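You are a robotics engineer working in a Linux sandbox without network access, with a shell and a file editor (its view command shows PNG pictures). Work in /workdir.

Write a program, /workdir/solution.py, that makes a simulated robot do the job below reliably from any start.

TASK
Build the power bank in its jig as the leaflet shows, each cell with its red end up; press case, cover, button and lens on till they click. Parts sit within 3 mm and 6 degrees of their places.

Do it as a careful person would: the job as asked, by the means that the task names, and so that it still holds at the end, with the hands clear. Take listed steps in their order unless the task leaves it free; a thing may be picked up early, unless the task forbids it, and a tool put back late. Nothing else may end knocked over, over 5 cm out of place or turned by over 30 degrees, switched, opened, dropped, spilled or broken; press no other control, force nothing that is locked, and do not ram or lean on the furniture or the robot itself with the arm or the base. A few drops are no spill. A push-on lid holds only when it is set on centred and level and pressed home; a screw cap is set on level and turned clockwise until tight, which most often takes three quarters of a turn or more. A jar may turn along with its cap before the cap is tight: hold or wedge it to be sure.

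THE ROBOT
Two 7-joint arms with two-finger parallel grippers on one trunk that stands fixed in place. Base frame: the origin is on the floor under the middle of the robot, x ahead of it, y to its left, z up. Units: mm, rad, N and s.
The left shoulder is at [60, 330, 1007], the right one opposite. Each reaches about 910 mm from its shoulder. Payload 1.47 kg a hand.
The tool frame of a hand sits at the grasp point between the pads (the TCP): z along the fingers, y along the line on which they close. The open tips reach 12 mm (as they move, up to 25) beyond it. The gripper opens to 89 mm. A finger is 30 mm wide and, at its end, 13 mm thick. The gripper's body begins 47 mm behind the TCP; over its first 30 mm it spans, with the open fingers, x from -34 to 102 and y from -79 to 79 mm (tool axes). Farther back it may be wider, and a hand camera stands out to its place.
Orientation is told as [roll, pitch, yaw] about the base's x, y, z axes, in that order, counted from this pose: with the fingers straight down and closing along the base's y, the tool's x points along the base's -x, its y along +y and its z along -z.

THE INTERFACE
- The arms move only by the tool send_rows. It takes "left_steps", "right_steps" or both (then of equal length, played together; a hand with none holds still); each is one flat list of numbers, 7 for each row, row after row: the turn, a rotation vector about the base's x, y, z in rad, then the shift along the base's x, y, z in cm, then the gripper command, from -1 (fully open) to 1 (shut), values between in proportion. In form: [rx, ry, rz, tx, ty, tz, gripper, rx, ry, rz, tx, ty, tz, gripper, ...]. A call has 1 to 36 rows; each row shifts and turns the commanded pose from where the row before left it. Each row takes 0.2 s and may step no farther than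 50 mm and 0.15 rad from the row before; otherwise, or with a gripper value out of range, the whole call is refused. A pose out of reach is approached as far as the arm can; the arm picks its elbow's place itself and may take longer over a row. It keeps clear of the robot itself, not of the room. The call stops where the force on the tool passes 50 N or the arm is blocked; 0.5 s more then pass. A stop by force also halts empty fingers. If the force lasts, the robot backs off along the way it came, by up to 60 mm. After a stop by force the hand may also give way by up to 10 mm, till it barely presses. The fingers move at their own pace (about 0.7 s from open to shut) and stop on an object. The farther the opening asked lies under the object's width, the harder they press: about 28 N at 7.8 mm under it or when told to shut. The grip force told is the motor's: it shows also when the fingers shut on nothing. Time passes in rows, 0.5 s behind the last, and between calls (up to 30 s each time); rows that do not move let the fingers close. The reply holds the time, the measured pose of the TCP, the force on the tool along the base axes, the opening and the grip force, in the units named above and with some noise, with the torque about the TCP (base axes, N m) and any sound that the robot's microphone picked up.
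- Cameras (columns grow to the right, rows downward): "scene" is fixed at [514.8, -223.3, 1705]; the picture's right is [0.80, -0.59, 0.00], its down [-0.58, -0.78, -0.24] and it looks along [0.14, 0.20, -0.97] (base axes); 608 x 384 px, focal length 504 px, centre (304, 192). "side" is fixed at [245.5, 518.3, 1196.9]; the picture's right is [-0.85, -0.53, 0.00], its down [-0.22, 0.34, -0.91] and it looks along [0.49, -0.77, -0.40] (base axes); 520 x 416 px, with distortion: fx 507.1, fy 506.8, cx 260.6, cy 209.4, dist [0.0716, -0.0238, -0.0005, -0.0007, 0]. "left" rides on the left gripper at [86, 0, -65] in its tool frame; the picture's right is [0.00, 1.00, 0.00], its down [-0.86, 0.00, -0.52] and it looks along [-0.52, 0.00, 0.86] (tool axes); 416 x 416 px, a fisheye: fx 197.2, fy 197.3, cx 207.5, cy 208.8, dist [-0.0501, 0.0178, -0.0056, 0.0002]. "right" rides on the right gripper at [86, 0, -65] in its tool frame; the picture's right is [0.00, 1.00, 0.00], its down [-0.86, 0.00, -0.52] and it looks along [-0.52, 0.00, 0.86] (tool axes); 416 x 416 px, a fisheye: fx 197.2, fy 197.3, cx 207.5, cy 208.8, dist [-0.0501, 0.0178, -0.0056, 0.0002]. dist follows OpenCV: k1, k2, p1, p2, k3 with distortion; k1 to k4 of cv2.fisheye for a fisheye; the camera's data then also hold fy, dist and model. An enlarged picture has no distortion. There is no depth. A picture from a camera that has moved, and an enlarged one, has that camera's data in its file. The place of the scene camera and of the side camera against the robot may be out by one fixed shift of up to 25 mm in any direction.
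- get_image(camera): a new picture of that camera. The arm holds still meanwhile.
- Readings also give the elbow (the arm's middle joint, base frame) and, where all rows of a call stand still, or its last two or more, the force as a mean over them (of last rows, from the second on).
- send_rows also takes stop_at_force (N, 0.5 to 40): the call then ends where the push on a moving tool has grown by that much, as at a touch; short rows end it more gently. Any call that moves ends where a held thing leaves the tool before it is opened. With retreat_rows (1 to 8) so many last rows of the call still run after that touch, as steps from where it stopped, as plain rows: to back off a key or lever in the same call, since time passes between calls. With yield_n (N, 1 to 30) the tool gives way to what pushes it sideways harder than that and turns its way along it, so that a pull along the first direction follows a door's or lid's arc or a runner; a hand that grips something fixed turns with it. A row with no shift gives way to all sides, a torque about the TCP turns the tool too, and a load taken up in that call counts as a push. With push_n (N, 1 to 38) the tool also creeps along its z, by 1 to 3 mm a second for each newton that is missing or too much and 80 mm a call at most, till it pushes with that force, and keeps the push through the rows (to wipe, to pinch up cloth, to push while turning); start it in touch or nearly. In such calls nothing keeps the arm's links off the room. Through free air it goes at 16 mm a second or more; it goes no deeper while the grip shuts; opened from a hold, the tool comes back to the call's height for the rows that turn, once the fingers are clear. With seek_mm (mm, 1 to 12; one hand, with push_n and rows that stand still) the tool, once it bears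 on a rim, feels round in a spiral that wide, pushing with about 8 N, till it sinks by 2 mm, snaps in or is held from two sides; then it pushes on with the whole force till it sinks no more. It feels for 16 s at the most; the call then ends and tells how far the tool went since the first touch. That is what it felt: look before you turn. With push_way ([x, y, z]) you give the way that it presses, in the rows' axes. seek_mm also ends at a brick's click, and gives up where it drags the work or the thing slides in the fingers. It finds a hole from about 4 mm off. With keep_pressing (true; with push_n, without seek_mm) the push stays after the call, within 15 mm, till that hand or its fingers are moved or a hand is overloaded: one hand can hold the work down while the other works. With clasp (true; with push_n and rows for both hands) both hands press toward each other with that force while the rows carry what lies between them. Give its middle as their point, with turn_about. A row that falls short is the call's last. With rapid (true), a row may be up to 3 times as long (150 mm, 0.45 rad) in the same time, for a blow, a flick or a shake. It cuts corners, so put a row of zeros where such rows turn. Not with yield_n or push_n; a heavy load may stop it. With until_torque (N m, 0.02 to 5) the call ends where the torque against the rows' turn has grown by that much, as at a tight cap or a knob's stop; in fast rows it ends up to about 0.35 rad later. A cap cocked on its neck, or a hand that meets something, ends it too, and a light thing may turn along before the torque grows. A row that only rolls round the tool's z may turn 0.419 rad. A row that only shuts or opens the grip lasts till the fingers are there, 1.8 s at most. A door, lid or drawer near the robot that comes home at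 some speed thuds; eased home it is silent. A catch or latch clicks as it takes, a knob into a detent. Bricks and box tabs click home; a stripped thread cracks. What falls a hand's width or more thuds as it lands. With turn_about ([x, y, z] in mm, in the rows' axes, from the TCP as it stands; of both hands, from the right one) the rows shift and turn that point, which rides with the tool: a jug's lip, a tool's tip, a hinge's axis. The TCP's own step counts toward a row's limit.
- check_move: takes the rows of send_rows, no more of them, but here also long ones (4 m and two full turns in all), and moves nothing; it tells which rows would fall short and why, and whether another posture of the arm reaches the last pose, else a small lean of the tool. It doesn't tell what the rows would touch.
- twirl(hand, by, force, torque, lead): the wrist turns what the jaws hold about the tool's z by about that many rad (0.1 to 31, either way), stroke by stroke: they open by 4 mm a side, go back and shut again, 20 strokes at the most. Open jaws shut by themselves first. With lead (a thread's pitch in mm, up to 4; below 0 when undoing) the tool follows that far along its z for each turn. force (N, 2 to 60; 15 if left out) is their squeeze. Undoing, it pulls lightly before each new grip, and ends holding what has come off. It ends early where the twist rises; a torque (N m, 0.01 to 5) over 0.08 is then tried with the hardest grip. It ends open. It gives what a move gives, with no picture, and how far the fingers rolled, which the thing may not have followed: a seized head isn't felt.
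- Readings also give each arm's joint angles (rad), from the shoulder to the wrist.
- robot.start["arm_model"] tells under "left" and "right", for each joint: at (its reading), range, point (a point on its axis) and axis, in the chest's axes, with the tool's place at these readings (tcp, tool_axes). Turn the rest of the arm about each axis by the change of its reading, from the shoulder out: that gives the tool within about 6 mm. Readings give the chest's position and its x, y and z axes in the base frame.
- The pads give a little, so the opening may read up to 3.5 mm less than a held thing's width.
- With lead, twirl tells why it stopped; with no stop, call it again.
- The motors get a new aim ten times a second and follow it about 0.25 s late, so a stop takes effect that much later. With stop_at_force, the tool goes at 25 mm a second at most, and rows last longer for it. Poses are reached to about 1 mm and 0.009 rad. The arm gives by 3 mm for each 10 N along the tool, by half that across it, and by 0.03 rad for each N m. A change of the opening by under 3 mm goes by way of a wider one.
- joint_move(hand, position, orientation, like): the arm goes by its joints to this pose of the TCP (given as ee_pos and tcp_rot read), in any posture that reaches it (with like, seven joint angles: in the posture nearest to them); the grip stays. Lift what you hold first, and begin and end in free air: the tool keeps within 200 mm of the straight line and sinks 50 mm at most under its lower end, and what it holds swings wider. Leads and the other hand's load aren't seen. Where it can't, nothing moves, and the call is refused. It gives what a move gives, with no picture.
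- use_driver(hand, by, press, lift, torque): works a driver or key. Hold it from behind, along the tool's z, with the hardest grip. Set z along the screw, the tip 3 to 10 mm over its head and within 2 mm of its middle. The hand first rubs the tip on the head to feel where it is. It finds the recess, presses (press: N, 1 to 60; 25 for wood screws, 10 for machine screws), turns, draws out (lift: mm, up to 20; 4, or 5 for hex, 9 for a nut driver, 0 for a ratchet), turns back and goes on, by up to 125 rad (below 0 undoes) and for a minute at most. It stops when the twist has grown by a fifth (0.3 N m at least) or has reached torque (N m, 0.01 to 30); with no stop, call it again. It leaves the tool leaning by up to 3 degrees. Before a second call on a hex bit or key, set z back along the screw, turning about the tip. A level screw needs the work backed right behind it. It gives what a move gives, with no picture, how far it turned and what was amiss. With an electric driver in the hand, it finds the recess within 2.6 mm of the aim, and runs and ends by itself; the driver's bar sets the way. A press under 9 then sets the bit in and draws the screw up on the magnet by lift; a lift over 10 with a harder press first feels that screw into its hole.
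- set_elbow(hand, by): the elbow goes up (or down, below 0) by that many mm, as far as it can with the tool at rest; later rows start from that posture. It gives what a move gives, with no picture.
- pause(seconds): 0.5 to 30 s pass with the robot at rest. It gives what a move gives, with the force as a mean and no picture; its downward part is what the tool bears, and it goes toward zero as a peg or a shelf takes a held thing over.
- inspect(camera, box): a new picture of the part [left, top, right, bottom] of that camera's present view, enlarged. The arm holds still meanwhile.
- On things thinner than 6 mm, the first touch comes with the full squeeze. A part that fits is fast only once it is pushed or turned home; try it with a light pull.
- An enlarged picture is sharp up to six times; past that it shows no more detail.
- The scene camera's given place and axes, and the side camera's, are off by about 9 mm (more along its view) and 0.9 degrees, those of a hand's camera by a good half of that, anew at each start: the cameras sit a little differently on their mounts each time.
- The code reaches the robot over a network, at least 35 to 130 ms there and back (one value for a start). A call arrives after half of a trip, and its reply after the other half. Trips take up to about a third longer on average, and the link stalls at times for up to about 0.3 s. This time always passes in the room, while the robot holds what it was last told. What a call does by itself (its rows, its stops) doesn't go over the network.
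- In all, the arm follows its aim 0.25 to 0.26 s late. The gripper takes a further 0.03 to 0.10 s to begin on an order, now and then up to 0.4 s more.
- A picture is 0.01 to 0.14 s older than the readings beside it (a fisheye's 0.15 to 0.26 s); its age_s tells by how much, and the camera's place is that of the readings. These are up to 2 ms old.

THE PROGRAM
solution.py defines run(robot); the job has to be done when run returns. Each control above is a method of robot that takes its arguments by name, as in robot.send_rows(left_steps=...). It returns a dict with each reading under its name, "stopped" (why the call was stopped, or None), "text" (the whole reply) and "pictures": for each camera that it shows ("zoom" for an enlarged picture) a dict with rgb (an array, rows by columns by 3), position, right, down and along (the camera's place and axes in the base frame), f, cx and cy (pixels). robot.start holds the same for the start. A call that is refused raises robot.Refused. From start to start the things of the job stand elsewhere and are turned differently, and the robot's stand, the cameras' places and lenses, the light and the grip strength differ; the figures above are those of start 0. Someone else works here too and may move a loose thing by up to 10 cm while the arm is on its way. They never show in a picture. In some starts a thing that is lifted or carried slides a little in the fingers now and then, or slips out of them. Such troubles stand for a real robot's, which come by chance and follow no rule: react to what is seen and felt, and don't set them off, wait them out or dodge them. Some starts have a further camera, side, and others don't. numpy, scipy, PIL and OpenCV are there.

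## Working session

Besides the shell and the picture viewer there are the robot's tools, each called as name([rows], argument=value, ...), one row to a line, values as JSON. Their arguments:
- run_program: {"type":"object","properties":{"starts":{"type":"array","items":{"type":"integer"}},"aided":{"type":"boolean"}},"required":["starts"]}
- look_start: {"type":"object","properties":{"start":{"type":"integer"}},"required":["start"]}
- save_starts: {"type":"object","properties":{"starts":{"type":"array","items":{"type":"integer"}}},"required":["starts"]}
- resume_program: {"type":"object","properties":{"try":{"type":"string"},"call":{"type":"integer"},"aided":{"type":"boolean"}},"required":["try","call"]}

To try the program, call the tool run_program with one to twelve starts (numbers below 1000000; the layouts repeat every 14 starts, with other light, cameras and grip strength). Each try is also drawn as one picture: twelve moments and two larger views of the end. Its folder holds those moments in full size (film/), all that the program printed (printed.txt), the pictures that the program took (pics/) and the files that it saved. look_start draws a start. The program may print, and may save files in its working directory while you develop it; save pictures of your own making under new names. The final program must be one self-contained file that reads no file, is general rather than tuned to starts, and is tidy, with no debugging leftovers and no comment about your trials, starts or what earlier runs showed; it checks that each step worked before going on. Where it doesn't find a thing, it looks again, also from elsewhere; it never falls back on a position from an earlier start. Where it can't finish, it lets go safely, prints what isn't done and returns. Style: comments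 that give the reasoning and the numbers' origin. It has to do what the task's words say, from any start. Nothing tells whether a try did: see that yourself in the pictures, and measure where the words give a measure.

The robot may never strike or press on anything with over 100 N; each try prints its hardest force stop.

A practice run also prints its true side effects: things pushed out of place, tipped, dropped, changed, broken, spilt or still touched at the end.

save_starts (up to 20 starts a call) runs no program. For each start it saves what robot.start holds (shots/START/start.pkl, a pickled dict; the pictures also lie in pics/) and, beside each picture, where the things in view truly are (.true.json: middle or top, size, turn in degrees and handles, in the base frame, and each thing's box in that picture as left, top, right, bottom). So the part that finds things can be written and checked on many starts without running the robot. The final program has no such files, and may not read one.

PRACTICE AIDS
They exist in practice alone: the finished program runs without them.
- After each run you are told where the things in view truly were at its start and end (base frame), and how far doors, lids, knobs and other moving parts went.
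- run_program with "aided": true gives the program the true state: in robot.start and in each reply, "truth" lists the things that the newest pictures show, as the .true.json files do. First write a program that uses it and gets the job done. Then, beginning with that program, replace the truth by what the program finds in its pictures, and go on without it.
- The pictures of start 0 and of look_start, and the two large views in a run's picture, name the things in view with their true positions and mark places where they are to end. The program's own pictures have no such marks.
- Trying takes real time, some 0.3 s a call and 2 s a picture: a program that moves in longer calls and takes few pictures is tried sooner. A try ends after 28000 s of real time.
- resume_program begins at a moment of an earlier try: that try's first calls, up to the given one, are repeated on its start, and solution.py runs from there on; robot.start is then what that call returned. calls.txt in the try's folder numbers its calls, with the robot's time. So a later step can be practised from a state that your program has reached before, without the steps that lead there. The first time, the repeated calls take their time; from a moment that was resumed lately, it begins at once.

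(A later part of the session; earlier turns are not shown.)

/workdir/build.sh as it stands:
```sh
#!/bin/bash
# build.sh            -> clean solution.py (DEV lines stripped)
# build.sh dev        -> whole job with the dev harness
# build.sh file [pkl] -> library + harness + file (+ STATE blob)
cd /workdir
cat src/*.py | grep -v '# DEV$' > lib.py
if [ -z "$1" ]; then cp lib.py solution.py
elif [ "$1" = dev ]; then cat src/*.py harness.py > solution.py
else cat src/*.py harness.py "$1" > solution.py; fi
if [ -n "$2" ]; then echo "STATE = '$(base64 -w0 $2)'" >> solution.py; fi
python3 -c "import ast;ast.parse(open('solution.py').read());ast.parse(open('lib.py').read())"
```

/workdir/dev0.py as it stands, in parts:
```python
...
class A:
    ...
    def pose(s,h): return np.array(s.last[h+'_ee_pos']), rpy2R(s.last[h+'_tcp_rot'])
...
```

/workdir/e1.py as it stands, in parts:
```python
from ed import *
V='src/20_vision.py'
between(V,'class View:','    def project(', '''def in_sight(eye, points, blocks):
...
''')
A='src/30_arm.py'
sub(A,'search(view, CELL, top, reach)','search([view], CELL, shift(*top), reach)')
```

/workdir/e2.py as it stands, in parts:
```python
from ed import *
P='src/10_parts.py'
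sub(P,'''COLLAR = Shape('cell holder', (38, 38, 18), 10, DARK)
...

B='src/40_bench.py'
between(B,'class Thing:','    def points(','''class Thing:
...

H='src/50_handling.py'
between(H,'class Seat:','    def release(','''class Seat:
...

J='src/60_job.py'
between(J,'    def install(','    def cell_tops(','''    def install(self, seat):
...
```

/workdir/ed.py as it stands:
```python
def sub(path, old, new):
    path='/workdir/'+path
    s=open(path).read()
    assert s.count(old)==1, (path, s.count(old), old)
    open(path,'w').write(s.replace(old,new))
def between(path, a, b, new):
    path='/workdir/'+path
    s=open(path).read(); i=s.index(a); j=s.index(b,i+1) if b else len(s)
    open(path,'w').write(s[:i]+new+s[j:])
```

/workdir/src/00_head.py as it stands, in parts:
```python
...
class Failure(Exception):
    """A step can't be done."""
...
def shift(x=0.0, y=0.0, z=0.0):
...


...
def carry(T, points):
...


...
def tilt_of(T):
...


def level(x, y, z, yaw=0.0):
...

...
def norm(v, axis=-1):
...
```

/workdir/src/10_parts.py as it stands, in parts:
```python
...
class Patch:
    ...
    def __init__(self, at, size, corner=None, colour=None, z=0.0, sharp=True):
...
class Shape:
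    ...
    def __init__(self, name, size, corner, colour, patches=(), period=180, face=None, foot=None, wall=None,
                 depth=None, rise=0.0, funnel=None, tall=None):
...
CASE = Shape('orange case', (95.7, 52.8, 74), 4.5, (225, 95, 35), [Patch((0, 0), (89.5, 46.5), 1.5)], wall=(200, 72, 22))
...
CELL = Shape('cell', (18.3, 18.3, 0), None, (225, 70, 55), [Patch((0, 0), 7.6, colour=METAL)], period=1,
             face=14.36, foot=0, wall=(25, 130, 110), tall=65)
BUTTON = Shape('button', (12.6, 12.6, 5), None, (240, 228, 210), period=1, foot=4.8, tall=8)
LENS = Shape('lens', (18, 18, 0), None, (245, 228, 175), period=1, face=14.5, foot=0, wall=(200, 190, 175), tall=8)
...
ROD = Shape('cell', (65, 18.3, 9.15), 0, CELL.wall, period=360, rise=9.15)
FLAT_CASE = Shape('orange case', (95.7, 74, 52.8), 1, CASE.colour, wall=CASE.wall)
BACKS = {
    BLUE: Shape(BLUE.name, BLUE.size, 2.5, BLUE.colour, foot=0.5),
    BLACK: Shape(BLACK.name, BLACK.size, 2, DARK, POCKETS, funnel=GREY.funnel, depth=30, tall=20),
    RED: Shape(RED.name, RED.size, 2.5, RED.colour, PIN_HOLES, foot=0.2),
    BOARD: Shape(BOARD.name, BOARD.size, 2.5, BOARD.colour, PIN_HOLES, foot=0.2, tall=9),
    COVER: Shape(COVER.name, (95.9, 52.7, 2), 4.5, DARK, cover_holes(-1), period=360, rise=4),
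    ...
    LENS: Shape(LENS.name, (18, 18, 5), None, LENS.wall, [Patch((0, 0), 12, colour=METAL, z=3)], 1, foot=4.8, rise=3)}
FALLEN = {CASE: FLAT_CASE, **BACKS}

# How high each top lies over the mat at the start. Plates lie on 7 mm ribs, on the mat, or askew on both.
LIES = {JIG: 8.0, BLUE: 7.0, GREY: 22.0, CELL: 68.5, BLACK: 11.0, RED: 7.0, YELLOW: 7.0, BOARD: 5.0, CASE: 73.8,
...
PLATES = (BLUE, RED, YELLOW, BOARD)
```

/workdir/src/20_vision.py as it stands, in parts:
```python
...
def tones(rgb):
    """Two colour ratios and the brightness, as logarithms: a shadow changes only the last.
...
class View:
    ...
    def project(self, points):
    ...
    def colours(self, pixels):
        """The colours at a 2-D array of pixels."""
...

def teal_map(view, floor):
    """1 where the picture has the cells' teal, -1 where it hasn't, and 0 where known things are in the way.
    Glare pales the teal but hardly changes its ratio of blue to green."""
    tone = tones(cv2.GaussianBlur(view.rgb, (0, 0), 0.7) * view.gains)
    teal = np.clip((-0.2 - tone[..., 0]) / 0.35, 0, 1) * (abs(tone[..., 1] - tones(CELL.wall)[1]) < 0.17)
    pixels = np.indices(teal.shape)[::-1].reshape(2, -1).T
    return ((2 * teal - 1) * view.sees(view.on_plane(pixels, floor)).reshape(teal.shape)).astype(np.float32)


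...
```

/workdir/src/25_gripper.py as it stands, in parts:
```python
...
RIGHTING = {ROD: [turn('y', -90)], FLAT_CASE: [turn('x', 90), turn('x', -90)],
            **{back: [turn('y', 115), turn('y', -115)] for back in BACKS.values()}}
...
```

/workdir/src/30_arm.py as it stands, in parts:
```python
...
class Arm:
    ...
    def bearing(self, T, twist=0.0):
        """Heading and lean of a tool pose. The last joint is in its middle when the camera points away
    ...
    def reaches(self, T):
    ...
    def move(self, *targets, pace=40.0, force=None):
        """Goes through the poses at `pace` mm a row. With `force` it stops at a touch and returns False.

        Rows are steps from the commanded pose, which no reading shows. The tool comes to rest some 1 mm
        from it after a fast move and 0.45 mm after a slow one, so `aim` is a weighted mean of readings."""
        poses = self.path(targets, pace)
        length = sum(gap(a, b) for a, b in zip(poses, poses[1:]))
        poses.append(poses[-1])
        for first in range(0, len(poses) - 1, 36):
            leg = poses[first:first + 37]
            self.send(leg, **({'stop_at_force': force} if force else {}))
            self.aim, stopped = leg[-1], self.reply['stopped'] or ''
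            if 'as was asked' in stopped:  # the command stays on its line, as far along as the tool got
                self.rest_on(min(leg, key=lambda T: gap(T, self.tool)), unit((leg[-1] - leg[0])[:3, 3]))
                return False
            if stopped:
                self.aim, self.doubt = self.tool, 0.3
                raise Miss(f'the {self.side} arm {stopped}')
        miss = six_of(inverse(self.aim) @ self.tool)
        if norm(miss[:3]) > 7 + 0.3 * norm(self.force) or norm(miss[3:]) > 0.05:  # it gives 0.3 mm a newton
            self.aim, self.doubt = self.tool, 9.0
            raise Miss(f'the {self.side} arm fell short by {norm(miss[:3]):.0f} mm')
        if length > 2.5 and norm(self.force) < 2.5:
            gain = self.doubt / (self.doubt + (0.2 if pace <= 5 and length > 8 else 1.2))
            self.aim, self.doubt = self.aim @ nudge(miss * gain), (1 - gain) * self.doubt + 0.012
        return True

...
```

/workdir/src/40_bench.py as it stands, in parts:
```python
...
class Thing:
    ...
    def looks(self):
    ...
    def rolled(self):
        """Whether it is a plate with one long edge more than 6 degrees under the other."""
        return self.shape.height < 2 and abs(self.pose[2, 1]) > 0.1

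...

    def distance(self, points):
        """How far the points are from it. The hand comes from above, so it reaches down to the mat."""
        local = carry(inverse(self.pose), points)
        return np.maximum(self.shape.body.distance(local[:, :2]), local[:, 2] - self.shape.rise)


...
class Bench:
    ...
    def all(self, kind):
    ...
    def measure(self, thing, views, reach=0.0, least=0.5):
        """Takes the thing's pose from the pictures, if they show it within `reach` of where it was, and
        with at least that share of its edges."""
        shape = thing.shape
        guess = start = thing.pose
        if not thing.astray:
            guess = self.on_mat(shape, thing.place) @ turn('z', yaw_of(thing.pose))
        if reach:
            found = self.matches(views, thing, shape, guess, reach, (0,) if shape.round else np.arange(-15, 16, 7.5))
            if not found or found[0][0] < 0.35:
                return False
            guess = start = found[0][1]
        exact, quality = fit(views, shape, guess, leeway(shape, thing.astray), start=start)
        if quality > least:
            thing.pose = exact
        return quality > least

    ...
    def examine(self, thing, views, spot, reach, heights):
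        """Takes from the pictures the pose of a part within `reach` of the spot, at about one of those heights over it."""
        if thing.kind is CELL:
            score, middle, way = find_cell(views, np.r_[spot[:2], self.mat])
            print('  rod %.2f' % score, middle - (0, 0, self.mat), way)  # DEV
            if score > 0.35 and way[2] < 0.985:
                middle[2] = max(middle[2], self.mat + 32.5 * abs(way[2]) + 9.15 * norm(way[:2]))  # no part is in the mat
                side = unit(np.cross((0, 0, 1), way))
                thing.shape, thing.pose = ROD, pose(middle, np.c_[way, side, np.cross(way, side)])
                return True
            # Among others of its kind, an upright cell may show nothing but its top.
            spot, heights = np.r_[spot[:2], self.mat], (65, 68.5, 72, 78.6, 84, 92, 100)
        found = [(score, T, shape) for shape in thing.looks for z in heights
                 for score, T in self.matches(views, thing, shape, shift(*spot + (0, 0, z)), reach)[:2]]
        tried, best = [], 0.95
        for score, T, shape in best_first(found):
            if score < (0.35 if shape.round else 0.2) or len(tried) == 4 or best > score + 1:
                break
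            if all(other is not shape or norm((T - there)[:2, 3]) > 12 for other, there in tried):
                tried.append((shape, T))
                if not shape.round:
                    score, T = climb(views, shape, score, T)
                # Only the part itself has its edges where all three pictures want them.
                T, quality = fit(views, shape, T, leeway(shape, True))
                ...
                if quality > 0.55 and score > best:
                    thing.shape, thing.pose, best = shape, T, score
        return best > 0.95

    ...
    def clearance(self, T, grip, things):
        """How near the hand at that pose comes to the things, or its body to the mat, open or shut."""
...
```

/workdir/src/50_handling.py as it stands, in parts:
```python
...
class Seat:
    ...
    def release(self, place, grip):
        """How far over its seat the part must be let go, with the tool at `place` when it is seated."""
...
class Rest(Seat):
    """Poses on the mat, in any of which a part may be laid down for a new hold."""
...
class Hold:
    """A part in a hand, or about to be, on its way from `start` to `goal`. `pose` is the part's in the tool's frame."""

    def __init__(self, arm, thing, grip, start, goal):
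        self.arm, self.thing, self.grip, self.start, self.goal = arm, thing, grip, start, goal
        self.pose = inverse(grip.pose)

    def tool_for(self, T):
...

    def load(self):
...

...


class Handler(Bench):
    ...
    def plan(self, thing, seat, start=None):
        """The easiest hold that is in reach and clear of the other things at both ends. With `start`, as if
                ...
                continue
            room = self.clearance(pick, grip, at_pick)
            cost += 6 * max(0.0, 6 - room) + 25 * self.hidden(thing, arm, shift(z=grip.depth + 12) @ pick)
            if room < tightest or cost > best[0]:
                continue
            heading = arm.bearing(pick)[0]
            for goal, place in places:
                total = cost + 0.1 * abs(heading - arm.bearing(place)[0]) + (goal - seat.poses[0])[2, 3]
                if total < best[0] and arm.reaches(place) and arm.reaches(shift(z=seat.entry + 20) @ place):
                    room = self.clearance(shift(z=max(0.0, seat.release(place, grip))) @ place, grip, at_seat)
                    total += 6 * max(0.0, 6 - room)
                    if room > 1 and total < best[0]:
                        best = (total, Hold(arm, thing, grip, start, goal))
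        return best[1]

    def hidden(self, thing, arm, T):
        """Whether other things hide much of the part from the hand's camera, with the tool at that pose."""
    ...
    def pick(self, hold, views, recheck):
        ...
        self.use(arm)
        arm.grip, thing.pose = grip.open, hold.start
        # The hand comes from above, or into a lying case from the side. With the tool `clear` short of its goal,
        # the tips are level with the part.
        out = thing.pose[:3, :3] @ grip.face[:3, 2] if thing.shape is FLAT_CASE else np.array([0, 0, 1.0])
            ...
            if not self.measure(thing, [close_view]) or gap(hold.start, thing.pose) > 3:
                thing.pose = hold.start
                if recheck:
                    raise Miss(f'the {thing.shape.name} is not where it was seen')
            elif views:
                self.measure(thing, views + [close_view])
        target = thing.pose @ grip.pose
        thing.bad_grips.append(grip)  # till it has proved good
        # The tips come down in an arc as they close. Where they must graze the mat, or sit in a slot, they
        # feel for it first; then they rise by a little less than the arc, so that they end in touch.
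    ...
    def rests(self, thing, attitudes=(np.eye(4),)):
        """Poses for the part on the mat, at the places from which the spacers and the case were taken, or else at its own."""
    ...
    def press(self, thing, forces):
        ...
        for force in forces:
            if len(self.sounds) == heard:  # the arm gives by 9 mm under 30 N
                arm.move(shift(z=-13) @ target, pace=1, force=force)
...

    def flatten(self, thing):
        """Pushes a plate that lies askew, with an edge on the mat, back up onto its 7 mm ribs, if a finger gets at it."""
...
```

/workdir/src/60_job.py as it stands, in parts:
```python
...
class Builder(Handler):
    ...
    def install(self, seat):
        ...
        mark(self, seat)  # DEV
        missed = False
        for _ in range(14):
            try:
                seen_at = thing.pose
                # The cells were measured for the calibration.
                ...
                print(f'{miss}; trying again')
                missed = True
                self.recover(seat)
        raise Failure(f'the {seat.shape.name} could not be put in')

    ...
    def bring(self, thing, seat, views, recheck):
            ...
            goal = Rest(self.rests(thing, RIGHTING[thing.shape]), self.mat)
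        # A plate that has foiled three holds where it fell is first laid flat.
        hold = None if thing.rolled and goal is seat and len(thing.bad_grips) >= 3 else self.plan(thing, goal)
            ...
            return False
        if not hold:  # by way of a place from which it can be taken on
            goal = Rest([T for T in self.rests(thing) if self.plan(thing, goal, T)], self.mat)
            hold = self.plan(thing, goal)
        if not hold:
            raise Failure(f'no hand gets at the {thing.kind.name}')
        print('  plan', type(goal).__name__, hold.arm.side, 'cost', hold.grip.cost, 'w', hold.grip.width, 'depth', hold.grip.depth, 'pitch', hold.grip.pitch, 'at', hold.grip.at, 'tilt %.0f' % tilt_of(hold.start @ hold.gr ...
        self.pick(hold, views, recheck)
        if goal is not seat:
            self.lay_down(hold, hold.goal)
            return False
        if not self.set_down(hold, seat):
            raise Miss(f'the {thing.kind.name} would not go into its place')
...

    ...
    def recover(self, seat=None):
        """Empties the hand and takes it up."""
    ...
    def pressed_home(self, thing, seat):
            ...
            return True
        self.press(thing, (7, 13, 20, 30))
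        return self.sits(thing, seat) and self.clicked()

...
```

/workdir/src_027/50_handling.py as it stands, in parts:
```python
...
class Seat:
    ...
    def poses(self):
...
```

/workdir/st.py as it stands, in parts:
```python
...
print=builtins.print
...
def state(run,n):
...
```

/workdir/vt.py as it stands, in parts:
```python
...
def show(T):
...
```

```bash
cd /workdir && cat > e9.py <<'EOF'
from ed import *
sub('src/10_parts.py', '''FALLEN = {CASE: FLAT_CASE, **BACKS}
''', '''FALLEN = {CASE: FLAT_CASE, **BACKS}
STEMS = {BUTTON: (4.0, 0.08), LENS: (5.8, 0.22)}  # the radius, and a shade that no top has there: the lens's dome is a little shaded
''')
sub('src/20_vision.py', '''def teal_map(''', '''def stem_shows(views, T, radius, shade):
    """Whether a button or lens lies with its stem up, which has a ring of shade round it."""
    angles, radii = np.radians(np.arange(0, 360, 20))[:, None], np.r_[0, radius + np.linspace(-1, 1, 9)]
    points = carry(T, np.dstack([radii * np.cos(angles), radii * np.sin(angles), 0 * radii * angles]))
    light = np.array([tones(view.colours(view.project(points)))[..., 2] for view in views])
    return np.median(light[..., 0] - light.min(-1)) > shade


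def teal_map(''')
sub('src/40_bench.py', '''        if quality > least:
            thing.pose = exact
''', '''        if quality > least:
            thing.lie(exact, self.mat)
''')
sub('src/40_bench.py', '''                    thing.shape, thing.pose, best = shape, T, score
        return''', '''                    thing.shape, best = shape, score
                    thing.lie(T, self.mat)
        if best > 0.95 and thing.kind in STEMS:
            thing.shape = thing.looks[int(stem_shows(views, thing.pose, *STEMS[thing.kind]))]
        return''')
sub('src/40_bench.py', '''    def distance(self, points):
        """How far the points are from it.''', '''    def lie(self, T, mat):
        """Takes a measured pose. Its height is the least sure, and no part is in the mat."""
        self.pose = T
        self.pose = shift(z=max(0.0, mat - self.points()[:, 2].min())) @ T

    def distance(self, points):
        """How far the points are from it.''')
sub('src/30_arm.py', '''> 7 + 0.3 * norm(self.force) or norm(miss[3:]) > 0.05:  # it gives 0.3 mm a newton''',
 '''> 7 + 0.5 * norm(self.force) or norm(miss[3:]) > 0.05:  # it gives way to a force''')
sub('src/50_handling.py', '''    def __init__(self, arm, thing, grip, start, goal):
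        self.arm, self.thing, self.grip, self.start, self.goal = arm, thing, grip, start, goal
''', '''    def __init__(self, arm, thing, grip, start, goal, tight):
        self.arm, self.thing, self.grip, self.start, self.goal, self.tight = arm, thing, grip, start, goal, tight
''')
sub('src/50_handling.py', '''`pose` is the part's in the tool's frame."""''', '''`pose` is the part's in the tool's frame.
    `tight`: the hand may well meet something before it gets at the part."""''')
between('src/50_handling.py', '''            room = self.clearance(pick, grip, at_pick)''', '''        return best[1]''', '''            room = self.clearance(pick, grip, at_pick)
            tight = room < 1
            cost += 6 * max(0.0, 6 - room) + 60 * tight + 25 * self.hidden(thing, arm, shift(z=grip.depth + 12) @ pick)
            if room < tightest or cost > best[0]:
                continue
            heading = arm.bearing(pick)[0]
            for goal, place in places:
                total = cost + 0.1 * abs(heading - arm.bearing(place)[0]) + (goal - seat.poses[0])[2, 3]
                if total < best[0] and arm.reaches(place) and arm.reaches(shift(z=seat.entry + 20) @ place):
                    room = self.clearance(shift(z=max(0.0, seat.release(place, grip))) @ place, grip, at_seat)
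                    total += 6 * max(0.0, 6 - room)
                    if room > 1 and total < best[0]:
                        best = (total, Hold(arm, thing, grip, start, goal, tight))
''')
sub('src/50_handling.py', '''        thing.bad_grips.append(grip)  # till it has proved good
''', '')
sub('src/50_handling.py', '''        arm.grip, thing.pose = grip.open, hold.start
''', '''        arm.grip, thing.pose = grip.open, hold.start
        thing.bad_grips.append(grip)  # till it has proved good
''')
sub('src/50_handling.py', '''                thing.pose = hold.start
                if recheck:
''', '''                thing.pose = hold.start
                if recheck:
                    thing.bad_grips.pop()
''')
between('src/60_job.py', '''        # A plate that has foiled three''', '''        if not hold:
            raise Failure(f'no hand''', '''        hold = self.plan(thing, goal)
        askew = thing.kind in PLATES and norm(thing.place - thing.first) < 25 and tilt_of(thing.pose) > 3
        if askew and (not hold or hold.grip.depth < 2) and thing.pushes < 2 and self.flatten(thing):
            return False
        if not hold or hold.tight or len(thing.bad_grips) > 2:  # any hold will do to take it to a free place first
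            stage = Rest([T for T in self.rests(thing) if self.plan(thing, goal, T)], self.mat)
            if detour := self.plan(thing, stage):
                hold, goal = detour, stage
''')
between('src/60_job.py', '''        missed = False
''', '''                seen_at = thing.pose''', '''        missed = stranded = False
        for _ in range(14):
            try:
                if stranded:
                    self.recover(seat)
                    stranded = False
''')
sub('src/60_job.py', '''                missed = True
                self.recover(seat)
''', '''                missed = stranded = True
''')
sub('src/60_job.py', "(7, 13, 20, 30)", "(7, 13, 22)")
sub('src/50_handling.py', "# the arm gives by 9 mm under 30 N", "# the arm gives by 3 mm for each 10 N")
EOF
python3 e9.py && ./build.sh dev && python3 flake.py | grep -v 'unused local' && cat > t38.py <<'EOF'
from st import *
import time
def desc(h):
    return None if not h else (h.arm.side,'w%.1f d%.1f p%d'%(h.grip.width,h.grip.depth,h.grip.pitch),h.grip.at,h.tight,show(h.start),show(h.goal))
b=state('34.41',7); th=min(b.all(CELL),key=lambda t:norm(t.place[:2]-(698,-52))); th.shape,th.pose,th.astray=ROD,level(659.9,-46.3,746.5,-125.4),True
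t=time.time(); goal=Rest(b.rests(th,RIGHTING[th.shape]),b.mat); h=b.plan(th,goal); print(len(goal.poses),desc(h),'%.1fs'%(time.time()-t))
goal=Rest([T for T in b.rests(th) if b.plan(th,goal,T)],b.mat); h=b.plan(th,goal); print('   via',len(goal.poses),desc(h),'%.1fs'%(time.time()-t))
print(b.clearance(h.start@h.grip.pose,h.grip,[o for o in b.things+b.built if o is not th]))
EOF
python3 t38.py
```

```text
unused globals {'run'}
unused methods ['misses', 'spectrum', 'look', 'correlate', 'scores']
unused attrs {'pitch'}
unknown attrs set()
long lines [(227, 133), (446, 134), (1129, 132), (1438, 131)]
12 ('left', 'w18.3 d7.0 p-20', array([18.,  0.,  0.]), np.True_, '659.90 -46.30 746.50|r0.0 p0.0 y-125.4', '572.30 -305.78 769.66|r0.0 p-90.0 y-60.0') 3.6s
   via 12 ('right', 'w18.3 d4.0 p0', array([8., 0., 0.]), np.False_, '659.90 -46.30 746.50|r20.0 p0.0 y-125.4', '572.30 -305.78 746.31|r0.0 p0.0 y-120.0') 14.5s
2.8600696581274754
```

```bash
cd /workdir && python3 - <<'EOF'
from ed import *
sub('src/40_bench.py', "return self.shape.height < 2 and abs(", "return self.kind in PLATES and abs(")
EOF
cat > drop2.py <<'EOF'
DROP_P = [{2: .4, 3: .3, 4: .3, 5: .3, 6: .4, 7: .4, 8: .4, 9: .4}, {0: .7, 1: .5, 5: .4, 8: .4, 10: .7, 11: .5}, {7: .4, 12: .6, 13: .7, 14: .5, 15: .6}, {9: .4, 14: .3, 15: .5, 16: .8, 17: .8}]
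EOF
./build.sh drop2.py && cp -r src src_035
```

```text
(no output)
```

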